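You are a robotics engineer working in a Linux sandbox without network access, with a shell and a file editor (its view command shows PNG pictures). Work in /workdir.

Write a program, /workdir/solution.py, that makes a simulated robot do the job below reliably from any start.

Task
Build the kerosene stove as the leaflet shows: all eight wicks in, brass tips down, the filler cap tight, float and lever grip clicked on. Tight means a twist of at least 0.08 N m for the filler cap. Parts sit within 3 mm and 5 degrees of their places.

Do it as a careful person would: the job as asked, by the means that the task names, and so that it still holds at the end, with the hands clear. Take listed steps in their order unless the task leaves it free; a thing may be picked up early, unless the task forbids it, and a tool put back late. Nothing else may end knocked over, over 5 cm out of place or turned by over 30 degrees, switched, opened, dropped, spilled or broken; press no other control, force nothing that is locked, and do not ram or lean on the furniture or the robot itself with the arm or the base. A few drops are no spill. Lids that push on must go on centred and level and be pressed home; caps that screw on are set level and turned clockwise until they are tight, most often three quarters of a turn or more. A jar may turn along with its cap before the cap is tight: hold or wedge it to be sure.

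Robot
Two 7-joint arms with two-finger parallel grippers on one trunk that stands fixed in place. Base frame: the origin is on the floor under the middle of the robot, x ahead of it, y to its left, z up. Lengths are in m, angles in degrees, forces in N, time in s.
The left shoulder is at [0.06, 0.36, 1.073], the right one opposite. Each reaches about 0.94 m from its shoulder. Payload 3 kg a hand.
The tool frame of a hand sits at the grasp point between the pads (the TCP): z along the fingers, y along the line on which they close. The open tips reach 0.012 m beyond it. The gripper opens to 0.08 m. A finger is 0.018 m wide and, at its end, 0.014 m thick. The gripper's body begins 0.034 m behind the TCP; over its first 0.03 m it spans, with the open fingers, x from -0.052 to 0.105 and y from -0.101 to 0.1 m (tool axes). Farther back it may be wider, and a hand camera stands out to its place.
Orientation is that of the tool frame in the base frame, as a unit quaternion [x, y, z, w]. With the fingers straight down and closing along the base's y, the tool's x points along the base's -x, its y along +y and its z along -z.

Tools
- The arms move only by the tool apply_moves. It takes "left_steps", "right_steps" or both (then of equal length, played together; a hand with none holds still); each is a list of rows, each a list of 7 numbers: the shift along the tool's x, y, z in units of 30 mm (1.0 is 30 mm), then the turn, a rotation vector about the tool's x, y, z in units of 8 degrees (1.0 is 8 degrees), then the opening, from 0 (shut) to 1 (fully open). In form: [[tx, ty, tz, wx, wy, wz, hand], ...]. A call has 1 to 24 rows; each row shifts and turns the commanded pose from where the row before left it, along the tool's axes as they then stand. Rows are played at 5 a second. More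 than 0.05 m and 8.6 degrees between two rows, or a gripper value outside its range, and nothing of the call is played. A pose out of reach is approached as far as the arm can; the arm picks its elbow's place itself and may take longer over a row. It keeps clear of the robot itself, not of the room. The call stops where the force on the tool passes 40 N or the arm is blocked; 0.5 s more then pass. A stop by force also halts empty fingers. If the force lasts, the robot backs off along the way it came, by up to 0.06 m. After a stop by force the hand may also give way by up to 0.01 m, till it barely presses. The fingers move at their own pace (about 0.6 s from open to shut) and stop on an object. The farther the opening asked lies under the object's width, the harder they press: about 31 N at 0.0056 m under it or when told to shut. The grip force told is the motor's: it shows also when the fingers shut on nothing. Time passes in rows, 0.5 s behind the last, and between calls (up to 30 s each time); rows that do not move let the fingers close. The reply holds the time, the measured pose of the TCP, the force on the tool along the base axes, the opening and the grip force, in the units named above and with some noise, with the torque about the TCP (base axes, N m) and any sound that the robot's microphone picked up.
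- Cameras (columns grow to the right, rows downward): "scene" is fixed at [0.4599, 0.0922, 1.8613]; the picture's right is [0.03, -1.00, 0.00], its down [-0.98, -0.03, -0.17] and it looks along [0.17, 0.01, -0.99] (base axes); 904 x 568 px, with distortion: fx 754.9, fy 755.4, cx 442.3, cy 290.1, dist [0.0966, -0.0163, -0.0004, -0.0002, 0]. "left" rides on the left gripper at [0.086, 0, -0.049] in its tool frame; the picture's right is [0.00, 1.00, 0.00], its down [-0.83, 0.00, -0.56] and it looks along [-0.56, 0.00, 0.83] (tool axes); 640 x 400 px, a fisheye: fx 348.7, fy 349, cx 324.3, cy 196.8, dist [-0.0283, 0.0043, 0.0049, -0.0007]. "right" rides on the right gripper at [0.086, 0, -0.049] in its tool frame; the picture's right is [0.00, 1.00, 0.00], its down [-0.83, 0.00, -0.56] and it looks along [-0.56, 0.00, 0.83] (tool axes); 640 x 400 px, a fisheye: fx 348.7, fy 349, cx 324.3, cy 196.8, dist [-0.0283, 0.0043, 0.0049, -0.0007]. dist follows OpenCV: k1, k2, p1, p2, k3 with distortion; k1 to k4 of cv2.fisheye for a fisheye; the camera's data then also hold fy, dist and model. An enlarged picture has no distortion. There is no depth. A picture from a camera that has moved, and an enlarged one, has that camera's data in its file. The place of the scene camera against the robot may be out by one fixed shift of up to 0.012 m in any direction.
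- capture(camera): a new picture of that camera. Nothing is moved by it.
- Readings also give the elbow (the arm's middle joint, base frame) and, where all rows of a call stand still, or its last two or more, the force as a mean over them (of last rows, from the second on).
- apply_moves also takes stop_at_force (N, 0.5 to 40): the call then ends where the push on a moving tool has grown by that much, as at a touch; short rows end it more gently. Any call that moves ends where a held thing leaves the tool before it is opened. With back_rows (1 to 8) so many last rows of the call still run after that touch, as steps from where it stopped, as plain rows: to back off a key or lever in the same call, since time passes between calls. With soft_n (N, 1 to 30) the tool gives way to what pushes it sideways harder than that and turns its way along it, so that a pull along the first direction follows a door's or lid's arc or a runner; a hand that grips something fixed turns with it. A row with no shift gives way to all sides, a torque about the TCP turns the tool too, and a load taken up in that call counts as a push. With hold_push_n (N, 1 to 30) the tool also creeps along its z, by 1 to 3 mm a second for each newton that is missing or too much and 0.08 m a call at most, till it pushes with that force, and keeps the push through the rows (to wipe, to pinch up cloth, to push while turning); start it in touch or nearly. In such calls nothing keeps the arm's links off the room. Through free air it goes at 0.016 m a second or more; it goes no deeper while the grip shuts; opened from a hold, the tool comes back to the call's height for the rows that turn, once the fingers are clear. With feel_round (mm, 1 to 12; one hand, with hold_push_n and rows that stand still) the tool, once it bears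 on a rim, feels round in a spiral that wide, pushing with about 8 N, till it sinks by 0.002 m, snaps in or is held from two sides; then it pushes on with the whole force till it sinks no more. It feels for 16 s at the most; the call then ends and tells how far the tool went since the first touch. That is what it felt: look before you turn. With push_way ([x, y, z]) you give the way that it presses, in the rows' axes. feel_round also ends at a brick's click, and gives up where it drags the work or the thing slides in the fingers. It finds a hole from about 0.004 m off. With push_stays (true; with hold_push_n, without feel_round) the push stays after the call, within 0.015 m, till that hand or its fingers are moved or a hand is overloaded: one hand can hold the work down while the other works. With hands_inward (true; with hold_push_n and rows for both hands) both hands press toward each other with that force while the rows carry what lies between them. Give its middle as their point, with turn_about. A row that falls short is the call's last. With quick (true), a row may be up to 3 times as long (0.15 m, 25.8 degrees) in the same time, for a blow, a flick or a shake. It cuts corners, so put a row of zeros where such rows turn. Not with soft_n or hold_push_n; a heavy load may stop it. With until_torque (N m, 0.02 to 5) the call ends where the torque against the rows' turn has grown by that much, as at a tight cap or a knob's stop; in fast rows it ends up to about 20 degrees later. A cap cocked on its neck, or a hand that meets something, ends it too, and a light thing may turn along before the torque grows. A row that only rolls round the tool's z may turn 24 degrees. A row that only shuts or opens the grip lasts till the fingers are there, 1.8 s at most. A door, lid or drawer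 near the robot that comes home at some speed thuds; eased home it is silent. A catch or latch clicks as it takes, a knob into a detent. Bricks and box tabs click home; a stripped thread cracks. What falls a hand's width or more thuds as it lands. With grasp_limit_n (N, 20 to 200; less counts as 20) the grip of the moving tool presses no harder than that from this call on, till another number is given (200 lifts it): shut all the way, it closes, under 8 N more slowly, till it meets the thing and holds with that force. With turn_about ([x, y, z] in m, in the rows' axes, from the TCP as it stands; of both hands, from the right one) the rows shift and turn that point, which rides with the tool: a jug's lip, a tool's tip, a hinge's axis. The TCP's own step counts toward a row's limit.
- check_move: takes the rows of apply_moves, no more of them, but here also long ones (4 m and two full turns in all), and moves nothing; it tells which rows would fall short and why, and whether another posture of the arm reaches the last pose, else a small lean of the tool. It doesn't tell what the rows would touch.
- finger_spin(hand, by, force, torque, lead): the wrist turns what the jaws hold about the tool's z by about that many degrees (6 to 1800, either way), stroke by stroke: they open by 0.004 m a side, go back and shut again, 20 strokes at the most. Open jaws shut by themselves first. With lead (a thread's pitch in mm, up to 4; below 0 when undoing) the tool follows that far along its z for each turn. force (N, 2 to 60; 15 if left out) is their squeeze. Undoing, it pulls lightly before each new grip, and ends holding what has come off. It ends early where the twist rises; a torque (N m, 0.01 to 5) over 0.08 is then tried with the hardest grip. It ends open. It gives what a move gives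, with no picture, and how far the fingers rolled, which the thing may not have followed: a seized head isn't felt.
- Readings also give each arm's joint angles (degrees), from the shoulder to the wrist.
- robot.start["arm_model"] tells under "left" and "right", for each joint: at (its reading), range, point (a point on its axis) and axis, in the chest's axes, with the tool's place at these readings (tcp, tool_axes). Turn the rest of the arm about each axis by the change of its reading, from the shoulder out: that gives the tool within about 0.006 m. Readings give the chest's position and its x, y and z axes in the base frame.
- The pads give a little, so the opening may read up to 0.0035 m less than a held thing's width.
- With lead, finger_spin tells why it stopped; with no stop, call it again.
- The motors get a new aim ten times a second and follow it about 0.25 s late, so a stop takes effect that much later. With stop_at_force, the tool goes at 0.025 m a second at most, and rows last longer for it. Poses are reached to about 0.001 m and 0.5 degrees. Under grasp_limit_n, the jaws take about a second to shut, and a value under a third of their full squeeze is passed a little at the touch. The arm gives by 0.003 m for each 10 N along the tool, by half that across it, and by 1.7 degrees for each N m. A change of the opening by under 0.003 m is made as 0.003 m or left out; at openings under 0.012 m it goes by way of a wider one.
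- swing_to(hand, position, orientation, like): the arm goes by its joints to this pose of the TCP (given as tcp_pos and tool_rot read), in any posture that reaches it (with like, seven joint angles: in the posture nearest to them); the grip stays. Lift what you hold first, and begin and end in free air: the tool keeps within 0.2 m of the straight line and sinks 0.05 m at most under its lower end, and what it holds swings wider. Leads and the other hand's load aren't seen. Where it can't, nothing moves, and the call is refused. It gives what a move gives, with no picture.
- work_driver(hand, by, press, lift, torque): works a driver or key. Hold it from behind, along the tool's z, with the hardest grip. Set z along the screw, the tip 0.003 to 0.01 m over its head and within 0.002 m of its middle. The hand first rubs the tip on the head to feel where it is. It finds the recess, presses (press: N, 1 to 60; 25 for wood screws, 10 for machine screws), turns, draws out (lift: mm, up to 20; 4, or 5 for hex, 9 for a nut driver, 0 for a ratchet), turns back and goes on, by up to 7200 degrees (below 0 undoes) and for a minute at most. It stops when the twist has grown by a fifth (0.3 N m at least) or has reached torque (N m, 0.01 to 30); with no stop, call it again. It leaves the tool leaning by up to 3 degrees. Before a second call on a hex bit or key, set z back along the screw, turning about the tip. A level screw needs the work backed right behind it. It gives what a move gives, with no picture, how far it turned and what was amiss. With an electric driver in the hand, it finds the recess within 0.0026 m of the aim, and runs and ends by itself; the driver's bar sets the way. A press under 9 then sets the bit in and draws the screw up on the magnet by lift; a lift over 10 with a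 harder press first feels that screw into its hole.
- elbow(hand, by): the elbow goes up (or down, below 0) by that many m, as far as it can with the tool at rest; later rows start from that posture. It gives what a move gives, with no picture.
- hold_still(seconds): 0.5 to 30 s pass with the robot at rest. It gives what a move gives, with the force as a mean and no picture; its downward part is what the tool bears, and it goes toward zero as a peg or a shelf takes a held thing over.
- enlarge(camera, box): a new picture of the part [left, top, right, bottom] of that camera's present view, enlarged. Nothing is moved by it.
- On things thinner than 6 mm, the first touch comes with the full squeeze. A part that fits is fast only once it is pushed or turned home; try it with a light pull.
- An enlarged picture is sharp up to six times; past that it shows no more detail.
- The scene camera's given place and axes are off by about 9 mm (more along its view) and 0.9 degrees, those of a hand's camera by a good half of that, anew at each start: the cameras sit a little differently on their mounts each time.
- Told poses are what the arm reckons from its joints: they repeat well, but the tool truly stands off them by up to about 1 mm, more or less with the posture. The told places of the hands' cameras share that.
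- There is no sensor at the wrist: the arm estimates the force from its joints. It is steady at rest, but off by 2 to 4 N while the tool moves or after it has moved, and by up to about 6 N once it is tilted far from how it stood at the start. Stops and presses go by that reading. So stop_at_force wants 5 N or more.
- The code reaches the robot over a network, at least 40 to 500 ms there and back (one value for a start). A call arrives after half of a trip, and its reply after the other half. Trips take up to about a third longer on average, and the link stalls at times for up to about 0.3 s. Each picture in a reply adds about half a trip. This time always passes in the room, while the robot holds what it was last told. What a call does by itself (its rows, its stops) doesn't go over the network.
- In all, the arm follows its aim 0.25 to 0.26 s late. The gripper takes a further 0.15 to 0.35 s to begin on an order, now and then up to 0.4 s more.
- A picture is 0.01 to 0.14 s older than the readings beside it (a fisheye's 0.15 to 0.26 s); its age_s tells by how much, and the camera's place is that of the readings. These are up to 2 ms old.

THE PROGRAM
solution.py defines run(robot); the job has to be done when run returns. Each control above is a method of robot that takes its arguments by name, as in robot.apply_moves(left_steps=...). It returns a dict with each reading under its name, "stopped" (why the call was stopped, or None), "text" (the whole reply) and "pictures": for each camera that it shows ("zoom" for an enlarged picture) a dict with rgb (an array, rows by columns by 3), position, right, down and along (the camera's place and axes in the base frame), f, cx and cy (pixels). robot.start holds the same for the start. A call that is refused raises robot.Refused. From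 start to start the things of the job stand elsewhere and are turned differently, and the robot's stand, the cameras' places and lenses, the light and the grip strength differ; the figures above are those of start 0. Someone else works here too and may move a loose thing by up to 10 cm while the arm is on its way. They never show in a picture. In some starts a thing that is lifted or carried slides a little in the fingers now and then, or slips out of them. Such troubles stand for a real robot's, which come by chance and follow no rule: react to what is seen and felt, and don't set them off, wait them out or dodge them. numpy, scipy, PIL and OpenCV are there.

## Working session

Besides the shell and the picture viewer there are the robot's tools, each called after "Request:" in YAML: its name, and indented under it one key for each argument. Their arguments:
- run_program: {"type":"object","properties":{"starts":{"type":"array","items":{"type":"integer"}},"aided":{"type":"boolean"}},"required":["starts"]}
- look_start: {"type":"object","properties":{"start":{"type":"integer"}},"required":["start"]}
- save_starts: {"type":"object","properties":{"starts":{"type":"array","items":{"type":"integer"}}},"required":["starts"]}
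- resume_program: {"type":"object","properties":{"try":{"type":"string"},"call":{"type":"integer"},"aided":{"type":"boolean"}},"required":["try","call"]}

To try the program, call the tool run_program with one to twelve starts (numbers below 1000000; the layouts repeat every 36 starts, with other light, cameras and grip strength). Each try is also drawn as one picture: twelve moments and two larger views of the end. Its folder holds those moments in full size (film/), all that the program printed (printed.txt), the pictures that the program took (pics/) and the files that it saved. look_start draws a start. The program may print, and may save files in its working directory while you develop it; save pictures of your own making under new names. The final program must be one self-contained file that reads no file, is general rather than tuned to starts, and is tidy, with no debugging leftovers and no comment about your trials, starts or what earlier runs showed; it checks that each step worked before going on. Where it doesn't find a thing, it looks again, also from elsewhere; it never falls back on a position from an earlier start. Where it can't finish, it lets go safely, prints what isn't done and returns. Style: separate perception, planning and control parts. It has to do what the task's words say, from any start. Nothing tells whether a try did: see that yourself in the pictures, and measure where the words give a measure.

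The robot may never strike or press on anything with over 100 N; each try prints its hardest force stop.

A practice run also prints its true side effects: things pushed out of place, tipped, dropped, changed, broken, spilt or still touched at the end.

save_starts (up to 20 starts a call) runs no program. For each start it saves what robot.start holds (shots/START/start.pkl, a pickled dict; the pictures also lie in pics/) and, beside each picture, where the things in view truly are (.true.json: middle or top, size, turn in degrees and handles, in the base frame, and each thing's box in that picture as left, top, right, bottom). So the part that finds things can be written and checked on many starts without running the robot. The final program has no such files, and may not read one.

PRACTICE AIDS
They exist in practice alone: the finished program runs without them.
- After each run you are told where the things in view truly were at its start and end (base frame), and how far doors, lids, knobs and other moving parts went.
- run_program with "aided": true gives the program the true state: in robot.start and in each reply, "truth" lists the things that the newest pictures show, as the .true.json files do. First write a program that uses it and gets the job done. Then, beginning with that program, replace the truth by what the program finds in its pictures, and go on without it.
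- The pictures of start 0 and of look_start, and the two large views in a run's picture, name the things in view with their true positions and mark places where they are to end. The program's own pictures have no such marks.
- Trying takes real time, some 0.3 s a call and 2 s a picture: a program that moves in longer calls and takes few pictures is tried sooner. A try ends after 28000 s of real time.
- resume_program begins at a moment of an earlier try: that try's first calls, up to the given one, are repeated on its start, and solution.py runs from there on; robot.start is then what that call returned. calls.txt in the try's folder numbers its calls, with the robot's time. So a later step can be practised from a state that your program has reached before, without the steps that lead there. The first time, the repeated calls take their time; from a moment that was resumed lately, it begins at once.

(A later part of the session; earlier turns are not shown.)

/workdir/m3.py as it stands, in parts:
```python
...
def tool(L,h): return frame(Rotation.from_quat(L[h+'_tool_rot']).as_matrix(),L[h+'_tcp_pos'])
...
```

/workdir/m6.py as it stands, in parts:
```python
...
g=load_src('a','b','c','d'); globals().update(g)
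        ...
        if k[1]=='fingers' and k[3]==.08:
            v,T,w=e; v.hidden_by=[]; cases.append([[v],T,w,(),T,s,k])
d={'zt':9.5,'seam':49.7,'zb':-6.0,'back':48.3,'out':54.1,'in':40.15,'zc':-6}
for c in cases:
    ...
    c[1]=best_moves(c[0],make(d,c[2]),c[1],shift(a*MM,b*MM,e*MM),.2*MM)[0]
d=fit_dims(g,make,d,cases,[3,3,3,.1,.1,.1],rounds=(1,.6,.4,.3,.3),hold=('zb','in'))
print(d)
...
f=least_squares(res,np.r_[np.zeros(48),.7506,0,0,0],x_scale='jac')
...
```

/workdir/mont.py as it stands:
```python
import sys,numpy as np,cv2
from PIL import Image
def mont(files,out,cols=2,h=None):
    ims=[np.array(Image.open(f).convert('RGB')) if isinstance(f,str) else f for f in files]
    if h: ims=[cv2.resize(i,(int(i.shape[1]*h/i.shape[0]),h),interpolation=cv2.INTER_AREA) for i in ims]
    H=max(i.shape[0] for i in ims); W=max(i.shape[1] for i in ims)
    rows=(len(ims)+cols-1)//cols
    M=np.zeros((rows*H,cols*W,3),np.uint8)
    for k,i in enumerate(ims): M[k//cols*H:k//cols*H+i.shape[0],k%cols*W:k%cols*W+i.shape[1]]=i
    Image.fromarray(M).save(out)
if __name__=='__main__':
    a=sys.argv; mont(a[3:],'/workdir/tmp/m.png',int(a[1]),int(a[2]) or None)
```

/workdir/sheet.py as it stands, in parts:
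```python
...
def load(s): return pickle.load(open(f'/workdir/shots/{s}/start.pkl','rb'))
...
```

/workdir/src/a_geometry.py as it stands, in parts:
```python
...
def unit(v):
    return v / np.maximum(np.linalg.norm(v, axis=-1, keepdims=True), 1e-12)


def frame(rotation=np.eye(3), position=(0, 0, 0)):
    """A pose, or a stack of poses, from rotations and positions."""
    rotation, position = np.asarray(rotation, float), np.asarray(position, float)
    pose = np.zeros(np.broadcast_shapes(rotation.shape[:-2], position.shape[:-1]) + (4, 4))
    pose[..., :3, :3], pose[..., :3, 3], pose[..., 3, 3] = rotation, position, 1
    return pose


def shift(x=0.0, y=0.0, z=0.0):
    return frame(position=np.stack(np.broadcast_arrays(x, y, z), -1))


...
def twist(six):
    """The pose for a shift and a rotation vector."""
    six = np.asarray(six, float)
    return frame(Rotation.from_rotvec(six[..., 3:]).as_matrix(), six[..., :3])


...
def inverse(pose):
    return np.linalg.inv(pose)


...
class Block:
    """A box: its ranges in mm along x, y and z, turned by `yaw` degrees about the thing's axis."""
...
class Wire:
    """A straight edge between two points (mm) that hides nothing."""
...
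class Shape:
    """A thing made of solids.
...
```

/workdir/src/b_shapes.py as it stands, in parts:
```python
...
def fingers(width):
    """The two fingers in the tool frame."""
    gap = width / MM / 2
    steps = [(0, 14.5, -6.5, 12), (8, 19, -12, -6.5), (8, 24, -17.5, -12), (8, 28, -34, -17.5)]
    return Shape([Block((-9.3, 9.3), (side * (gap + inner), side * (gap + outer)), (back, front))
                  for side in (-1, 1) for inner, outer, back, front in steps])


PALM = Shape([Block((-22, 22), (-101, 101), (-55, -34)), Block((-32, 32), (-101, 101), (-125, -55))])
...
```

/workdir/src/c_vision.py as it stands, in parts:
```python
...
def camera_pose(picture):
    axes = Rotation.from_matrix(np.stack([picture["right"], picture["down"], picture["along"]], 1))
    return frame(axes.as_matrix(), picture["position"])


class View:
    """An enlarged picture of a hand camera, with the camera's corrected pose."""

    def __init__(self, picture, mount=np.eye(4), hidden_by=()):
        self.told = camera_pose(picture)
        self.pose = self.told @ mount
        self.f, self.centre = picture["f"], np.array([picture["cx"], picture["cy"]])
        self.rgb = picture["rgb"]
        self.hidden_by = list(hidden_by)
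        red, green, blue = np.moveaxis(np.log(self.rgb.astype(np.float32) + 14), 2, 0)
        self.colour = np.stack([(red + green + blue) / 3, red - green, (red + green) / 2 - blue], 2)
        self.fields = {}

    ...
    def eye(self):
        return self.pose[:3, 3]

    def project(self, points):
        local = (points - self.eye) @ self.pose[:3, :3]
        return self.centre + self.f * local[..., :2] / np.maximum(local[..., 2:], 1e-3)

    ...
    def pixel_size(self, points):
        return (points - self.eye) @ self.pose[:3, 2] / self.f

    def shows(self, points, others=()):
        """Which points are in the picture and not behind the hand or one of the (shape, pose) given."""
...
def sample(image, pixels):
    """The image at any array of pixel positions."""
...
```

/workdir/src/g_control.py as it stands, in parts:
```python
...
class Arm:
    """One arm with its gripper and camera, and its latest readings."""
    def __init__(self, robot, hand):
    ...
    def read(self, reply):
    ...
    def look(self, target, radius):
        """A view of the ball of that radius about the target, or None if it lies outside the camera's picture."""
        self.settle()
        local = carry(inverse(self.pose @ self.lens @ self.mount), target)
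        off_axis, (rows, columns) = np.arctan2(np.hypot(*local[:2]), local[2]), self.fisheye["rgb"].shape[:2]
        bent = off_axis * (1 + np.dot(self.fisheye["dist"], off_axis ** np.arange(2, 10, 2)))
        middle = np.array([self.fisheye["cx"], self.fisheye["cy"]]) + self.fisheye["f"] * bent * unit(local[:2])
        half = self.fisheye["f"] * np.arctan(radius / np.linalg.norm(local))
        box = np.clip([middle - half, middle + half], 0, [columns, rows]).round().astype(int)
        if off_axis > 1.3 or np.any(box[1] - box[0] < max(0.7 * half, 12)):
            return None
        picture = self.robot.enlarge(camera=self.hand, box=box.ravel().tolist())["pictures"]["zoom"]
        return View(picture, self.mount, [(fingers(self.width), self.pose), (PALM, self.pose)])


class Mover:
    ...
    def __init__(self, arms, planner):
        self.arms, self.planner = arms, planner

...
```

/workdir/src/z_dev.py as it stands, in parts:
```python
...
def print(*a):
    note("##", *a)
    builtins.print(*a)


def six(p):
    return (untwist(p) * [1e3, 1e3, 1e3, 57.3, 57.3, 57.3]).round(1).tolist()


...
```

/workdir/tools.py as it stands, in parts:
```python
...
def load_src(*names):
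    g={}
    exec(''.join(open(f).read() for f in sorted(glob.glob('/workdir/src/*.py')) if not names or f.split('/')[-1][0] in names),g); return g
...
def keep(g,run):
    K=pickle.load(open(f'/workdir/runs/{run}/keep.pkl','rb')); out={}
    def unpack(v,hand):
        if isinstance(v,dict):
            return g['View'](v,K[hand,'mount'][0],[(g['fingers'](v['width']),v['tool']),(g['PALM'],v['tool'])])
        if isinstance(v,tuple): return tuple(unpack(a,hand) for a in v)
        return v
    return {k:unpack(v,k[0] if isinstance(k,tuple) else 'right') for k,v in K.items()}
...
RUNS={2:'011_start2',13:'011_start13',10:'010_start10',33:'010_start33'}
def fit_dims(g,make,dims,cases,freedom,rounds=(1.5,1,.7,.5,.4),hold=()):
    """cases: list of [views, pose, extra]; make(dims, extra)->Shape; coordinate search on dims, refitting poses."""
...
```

```bash
cd /workdir && python3 - <<'E'
s=open('src/c_vision.py').read()
s=s.replace('''    def __init__(self, picture, mount=np.eye(4), hidden_by=()):
        self.told = camera_pose(picture)
        self.pose = self.told @ mount
''','''    def __init__(self, picture, tool, lens, mount, width):
        self.tool = frame((camera_pose(picture) @ inverse(lens))[:3, :3], tool[:3, 3])
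        self.told = self.tool @ lens
        self.pose = self.told @ mount
''').replace("        self.hidden_by = list(hidden_by)\n","        self.hidden_by = [(fingers(width), self.tool), (PALM, self.tool)]\n")
open('src/c_vision.py','w').write(s)
s=open('src/g_control.py').read()
s=s.replace("return View(picture, self.mount, [(fingers(self.width), self.pose), (PALM, self.pose)])","return View(picture, self.pose, self.lens, self.mount, self.width)")
open('src/g_control.py','w').write(s)
s=open('tools.py').read()
s=s.replace("return g['View'](v,K[hand,'mount'][0],[(g['fingers'](v['width']),v['tool']),(g['PALM'],v['tool'])])","return g['View'](v,v['tool'],LENS,MOUNTS.get((run,hand),K[hand,'mount'][0]),v['width'])")
s+='''
from scipy.spatial.transform import Rotation as _R
LENS=np.eye(4); LENS[:3,:3]=_R.from_matrix(np.array([[0,1,0],[-0.8272,0,-0.5618],[-0.5618,0,0.8272]]).T).as_matrix(); LENS[:3,3]=(.086,0,-.049)
import os
MOUNTS=pickle.load(open('/workdir/tmp/mounts.pkl','rb')) if os.path.exists('/workdir/tmp/mounts.pkl') else {}
'''
open('tools.py','w').write(s)
s=open('m6.py').read()
s=s.replace("v,T,w=e; v.hidden_by=[];","v,T,w=e; T=v.tool; v.hidden_by=[];").replace("d={'zt':9.5,'seam':49.7,'zb':-6.0,'back':48.3,'out':54.1,'in':40.15,'zc':-6}","d={'zt': 9.35, 'seam': 49.5, 'zb': -6.0, 'back': 48.4, 'out': 54.45, 'in': 40.15, 'zc': -5.83}").replace("rounds=(1,.6,.4,.3,.3)","rounds=(1,.5,.3)")
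s+='''
pickle.dump({(RUNS[s],h):twist(f.x[6*i:6*i+6]) for i,(s,h) in enumerate(cams)},open('tmp/mounts.pkl','wb'))
'''
open('m6.py','w').write(s)
E
python3 m6.py; python3 -c "
import pickle; d=pickle.load(open('/workdir/runs/011_start2/rec.pkl','rb')); print([r[2]['right_tool_rot'] for r in d[3:9] if 'right_tool_rot' in r[2]])"
```

```text
{'zt': 9.28, 'seam': 49.5, 'zb': -6.0, 'back': 48.4, 'out': 54.45, 'in': 40.15, 'zc': -5.83}
2 ('right', 'fingers', 1, 0.08) [-0.24, -0.06, -0.14, 0.09, 0.01, -0.05] 0.88
2 ('right', 'fingers', 3, 0.08) [-0.21, 0.0, -0.19, 0.06, 0.0, -0.03] 0.82
2 ('left', 'fingers', 1, 0.08) [-0.26, -0.04, 0.17, -0.03, 0.01, 0.01] 0.8
2 ('left', 'fingers', 3, 0.08) [-0.47, -0.07, 0.29, -0.01, 0.01, 0.0] 0.85
13 ('right', 'fingers', 1, 0.08) [-0.11, -0.1, 0.04, -0.11, 0.01, 0.07] 0.88
13 ('right', 'fingers', 3, 0.08) [-0.13, -0.09, 0.03, -0.1, 0.01, 0.07] 0.81
13 ('left', 'fingers', 1, 0.08) [0.01, -0.12, -0.05, -0.06, 0.01, 0.03] 0.85
13 ('left', 'fingers', 3, 0.08) [0.06, -0.1, -0.1, -0.09, 0.01, 0.05] 0.84
10 ('right', 'fingers', 1, 0.08) [-0.02, 0.01, 0.28, -0.01, 0.01, 0.01] 0.86
10 ('right', 'fingers', 3, 0.08) [-0.06, 0.06, 0.29, -0.01, 0.01, 0.01] 0.86
10 ('left', 'fingers', 1, 0.08) [-0.1, -0.25, 0.82, -0.03, 0.01, 0.02] 0.88
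10 ('left', 'fingers', 3, 0.08) [-0.04, -0.21, 0.79, -0.03, 0.01, 0.02] 0.88
33 ('right', 'fingers', 1, 0.08) [0.21, 0.11, 0.79, -0.01, 0.01, 0.0] 0.86
33 ('right', 'fingers', 3, 0.08) [-0.03, 0.13, 0.92, -0.04, -0.0, 0.02] 0.78
33 ('left', 'fingers', 1, 0.08) [0.21, -0.01, -1.46, 0.03, 0.01, -0.03] 0.86
33 ('left', 'fingers', 3, 0.08) [-0.05, 0.01, -1.3, 0.01, -0.0, -0.01] 0.82
tank z 0.750155074871553 pad offset [0.078889   0.10718961 0.72011403]
[[ 0.2 -0.4  0.1 -0.2 -0.5 -0.7 -0.5 -0.6 -0.1 -0.2  0.  -0.2 -0.2 -0.1
   0.1 -0.1  0.2  0.   0.  -0.1 -0.   0.4  0.1  0.1  0.2  0.2 -1.  -0.9
  -0.4 -0.4 -0.6  0.2  0.2  0.4  0.1  0.4]
 [ 0.5  0.6  0.7  0.5 -0.3 -0.2 -0.2 -0.7  0.4  0.4  0.3  0.5  0.4  0.3
   0.2  0.2 -0.   0.1  0.1 -0.1  0.1 -0.5 -0.3 -0.6 -0.7 -0.1  0.7  1.
   1.1  0.8  0.9  0.2  0.1  0.2  0.3  0.1]
 [ 1.   0.7  0.8  1.4 -0.7 -0.2 -0.9 -0.7  0.1  0.3 -0.1  0.2 -0.   0.3
  -0.1  0.  -0.3 -0.1 -0.2 -0.  -0.1 -0.1  0.  -0.4  0.1  0.  -0.5 -0.5
  -0.9 -0.4 -0.6  0.2  0.3  0.4  0.3  0.4]]
[[-0.001, 0.993, -0.001, -0.12], [-0.001, 0.993, 0.0, -0.121], [-0.128, 0.992, 0.003, 0.015], [-0.128, 0.992, 0.003, 0.016]]
```

```bash
cd /workdir
cat > m7.py <<'E'
from tools import *
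import json
g=load_src('a','b','c','d'); globals().update(g)
TR={2:(.74,-.08),13:(.64,-.03),10:(.69,-.03),33:(.54,-.13)}
KS={s:keep(g,r) for s,r in RUNS.items()}
def truth(s,n): return [t for t in json.load(open(f'shots/{s}/pics/000_scene.true.json'))['things'] if t['name']==n]
def sv(s): return [v for k,v in KS[s].items() if k[1]=='survey']
def flat(views,z,x0,y0,cell=.001,n=(620,1200)):
    X,Y=np.meshgrid(x0+cell*np.arange(n[0]),y0+cell*np.arange(n[1]),indexing='ij'); P=np.stack([X,Y,0*X+z],-1)
    acc=np.zeros(n+(3,)); w=np.zeros(n)
    for v in views:
        px=v.project(P); ok=np.all((px>1)&(px<638),-1); d=unit(P-v.eye)[...,2]**40*ok
        acc+=sample(v.rgb,px)*d[...,None]; w+=d
    return (acc/np.maximum(w,1e-20)[...,None]).astype(np.uint8)
if __name__=='__main__':
  out=[]
  for s in RUNS:
    im=flat(sv(s),.7506,TR[s][0]-.32,TR[s][1]-.6)
    for k in range(0,620,100): im[k+20,::6]=(0,255,255)
    for k in range(0,1200,100): im[::6,k]=(0,255,255)
    out.append(im)
  mont(out,'tmp/m.png',2,500)
E
python3 m7.py
```

```text
Traceback (most recent call last):
  File "/workdir/m7.py", line 19, in <module>
    for k in range(0,620,100): im[k+20,::6]=(0,255,255)
                               ~~^^^^^^^^^^
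IndexError: index 620 is out of bounds for axis 0 with size 620
```

View /workdir/tmp/m.png

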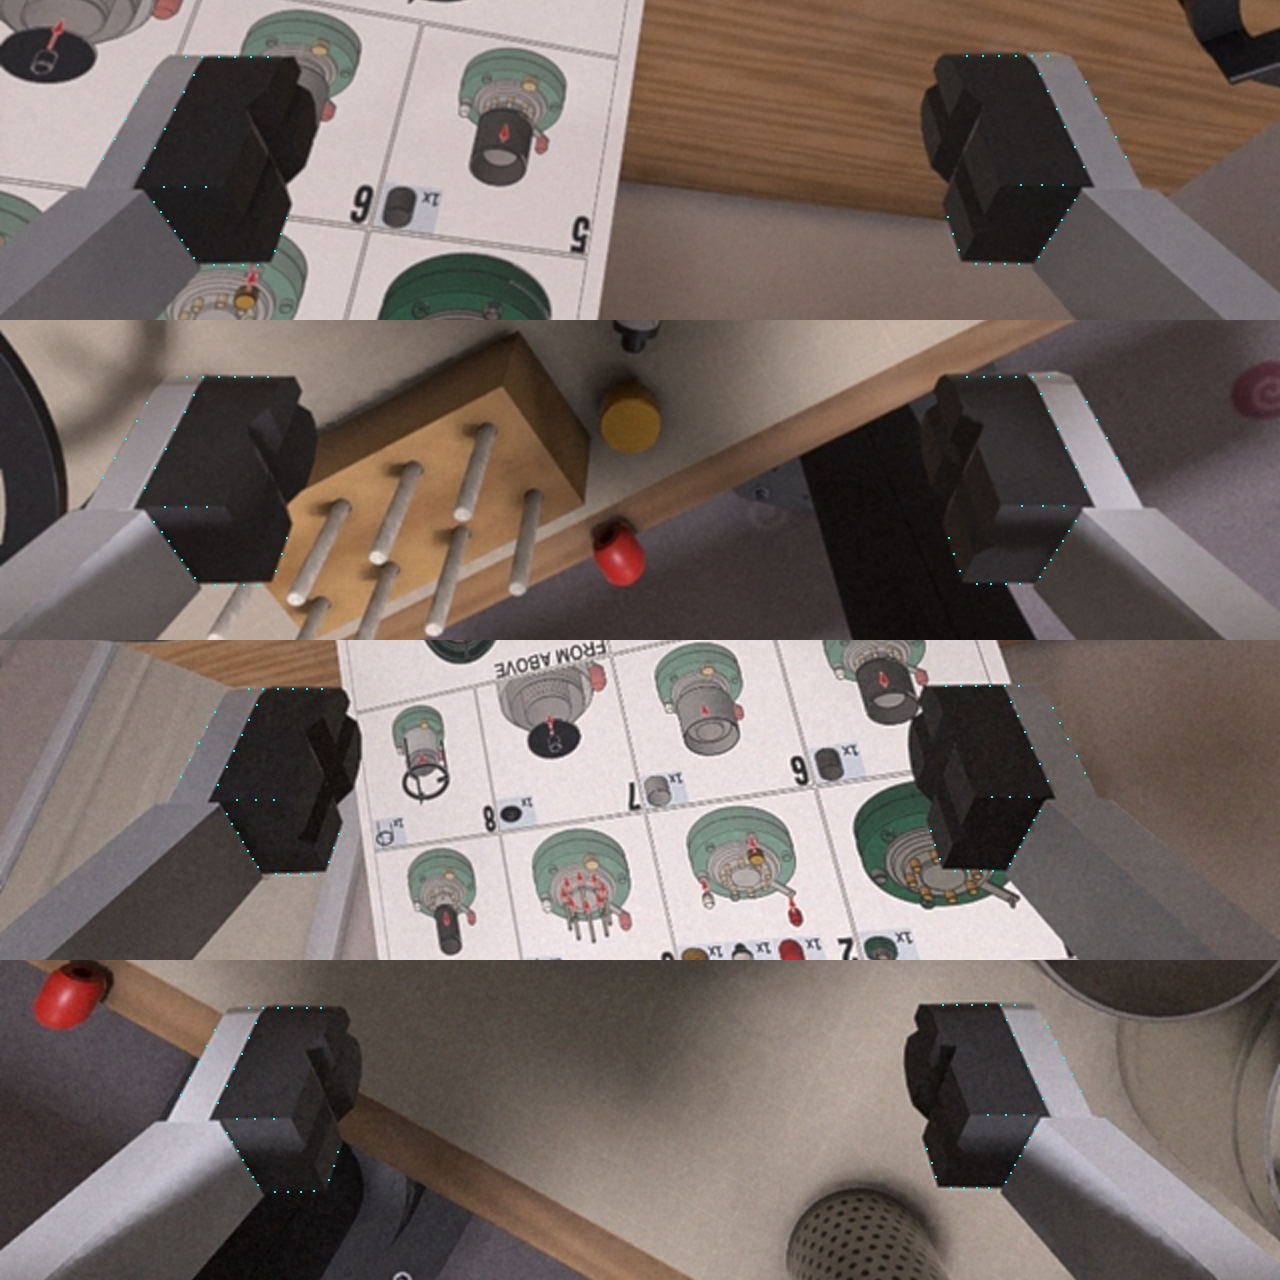

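```bash
cd /workdir && sed -i 's/range(0,620,100): im/range(0,600,100): im/' m7.py && python3 m7.py
```

```text
(no output)
```

View /workdir/tmp/m.png

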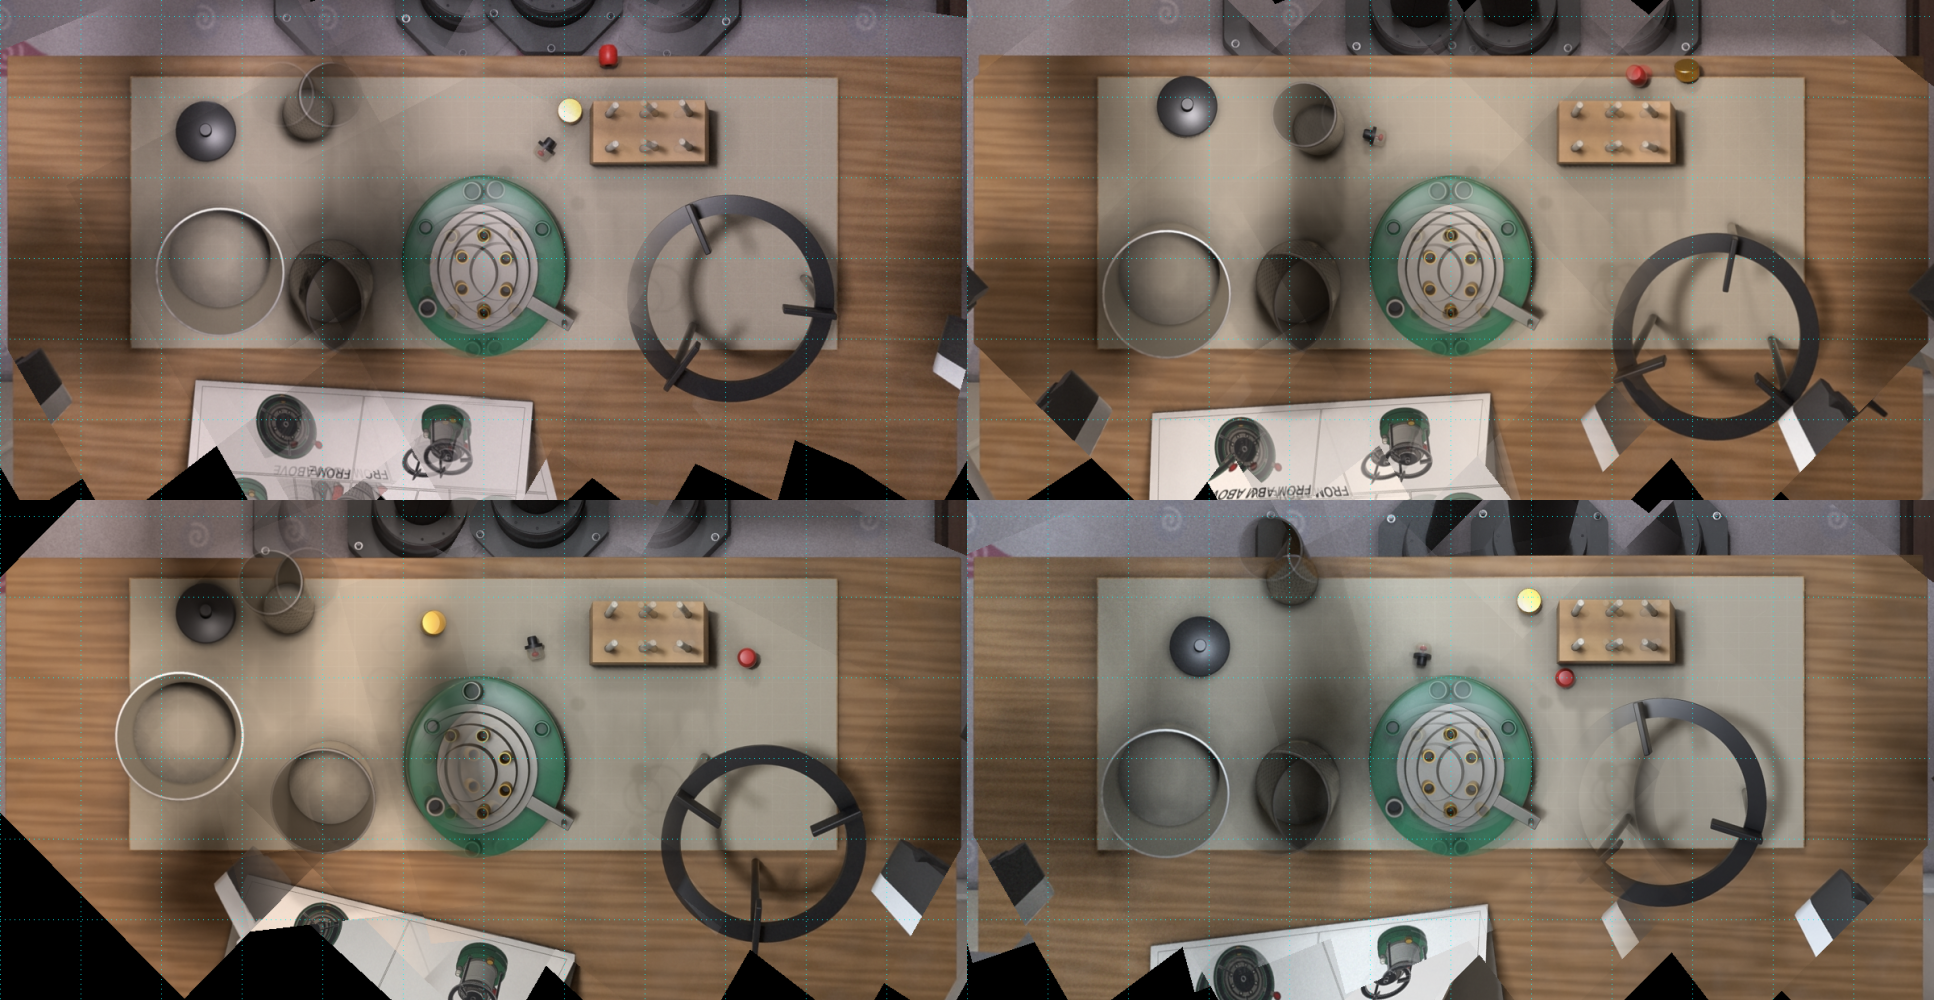

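```bash
cd /workdir && cat > m8.py <<'E'
from m7 import *
def allv(s): return [v for k,v in KS[s].items() if k[1] in('survey','tank') or k in('leaflet','overview')]
out=[]
for s,n in ((13,'filler cap'),(2,'lever grip')):
    c=np.array(truth(s,n)[0]['centre']); k=0
    for v in allv(s)+[e[0] for kk,e in KS[s].items() if kk[1]=='fingers']:
        if v.shows(c[None])[0] and k<6:
            u=v.project(c); h=.035/v.pixel_size(c); k+=1
            out.append(cv2.warpAffine(v.rgb,np.array([[150/h,0,150-u[0]*150/h],[0,150/h,150-u[1]*150/h]]),(300,300),flags=cv2.INTER_CUBIC))
    out+=[out[0]*0]*(6-k)
mont(out,'tmp/m.png',6,0)
mk=lambda d,e: Shape([Wire((d['x'],-500,d['z']),(d['x'],500,d['z']))])
cases=[[allv(s),shift(*TR[s],.7503),None] for s in RUNS]
print('table',fit_dims(g,mk,dict(x=-250,z=-5),cases,[0,0,0,0,0,0],rounds=(4,3,3,2,2,1,1)))
mk=lambda d,e: Shape([Wire((d['x0'],d['y0'],d['z']),(d['x0'],d['y1'],d['z'])),Wire((d['x1'],d['y0'],d['z']),(d['x1'],d['y1'],d['z'])),Wire((d['x0'],d['y0'],d['z']),(d['x1'],d['y0'],d['z'])),Wire((d['x0'],d['y1'],d['z']),(d['x1'],d['y1'],d['z']))])
print('mat',fit_dims(g,mk,dict(x0=-224,x1=113,y0=-438,y1=438,z=0),cases,[0,0,0,0,0,0],rounds=(3,2,1)))
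mk=lambda d,e: Shape([Block((-d['a'],d['a']),(-d['b'],d['b']),(0,d['z']))],tint=(1,1.5,1.5))
cases=[[allv(s),shift(TR[s][0]-.15,TR[s][1]+.205,.7503),None] for s in RUNS]
print('rack',fit_dims(g,mk,dict(a=35,b=76,z=45.5),cases,[2,2,0,0,0,1],rounds=(3,2,1,1)),[six(c[1]) for c in cases])
E
time python3 m8.py
```

```text
table {'x': -253.0, 'z': -4.25}
mat {'x0': -225.0, 'x1': 114.5, 'y0': -438.75, 'y1': 439.0, 'z': -1.0}
rack {'a': 35.0, 'b': 76.0, 'z': 45.25} [[590.7, 127.15, 750.3, 0.0, -0.0, -0.24], [490.22, 177.55, 750.3, -0.0, -0.0, -0.14], [539.37, 176.82, 750.3, 0.0, 0.0, -0.02], [390.01, 77.5, 750.3, -0.0, -0.0, -0.36]]
real	0m33.579s
user	0m32.878s
sys	0m0.872s
```

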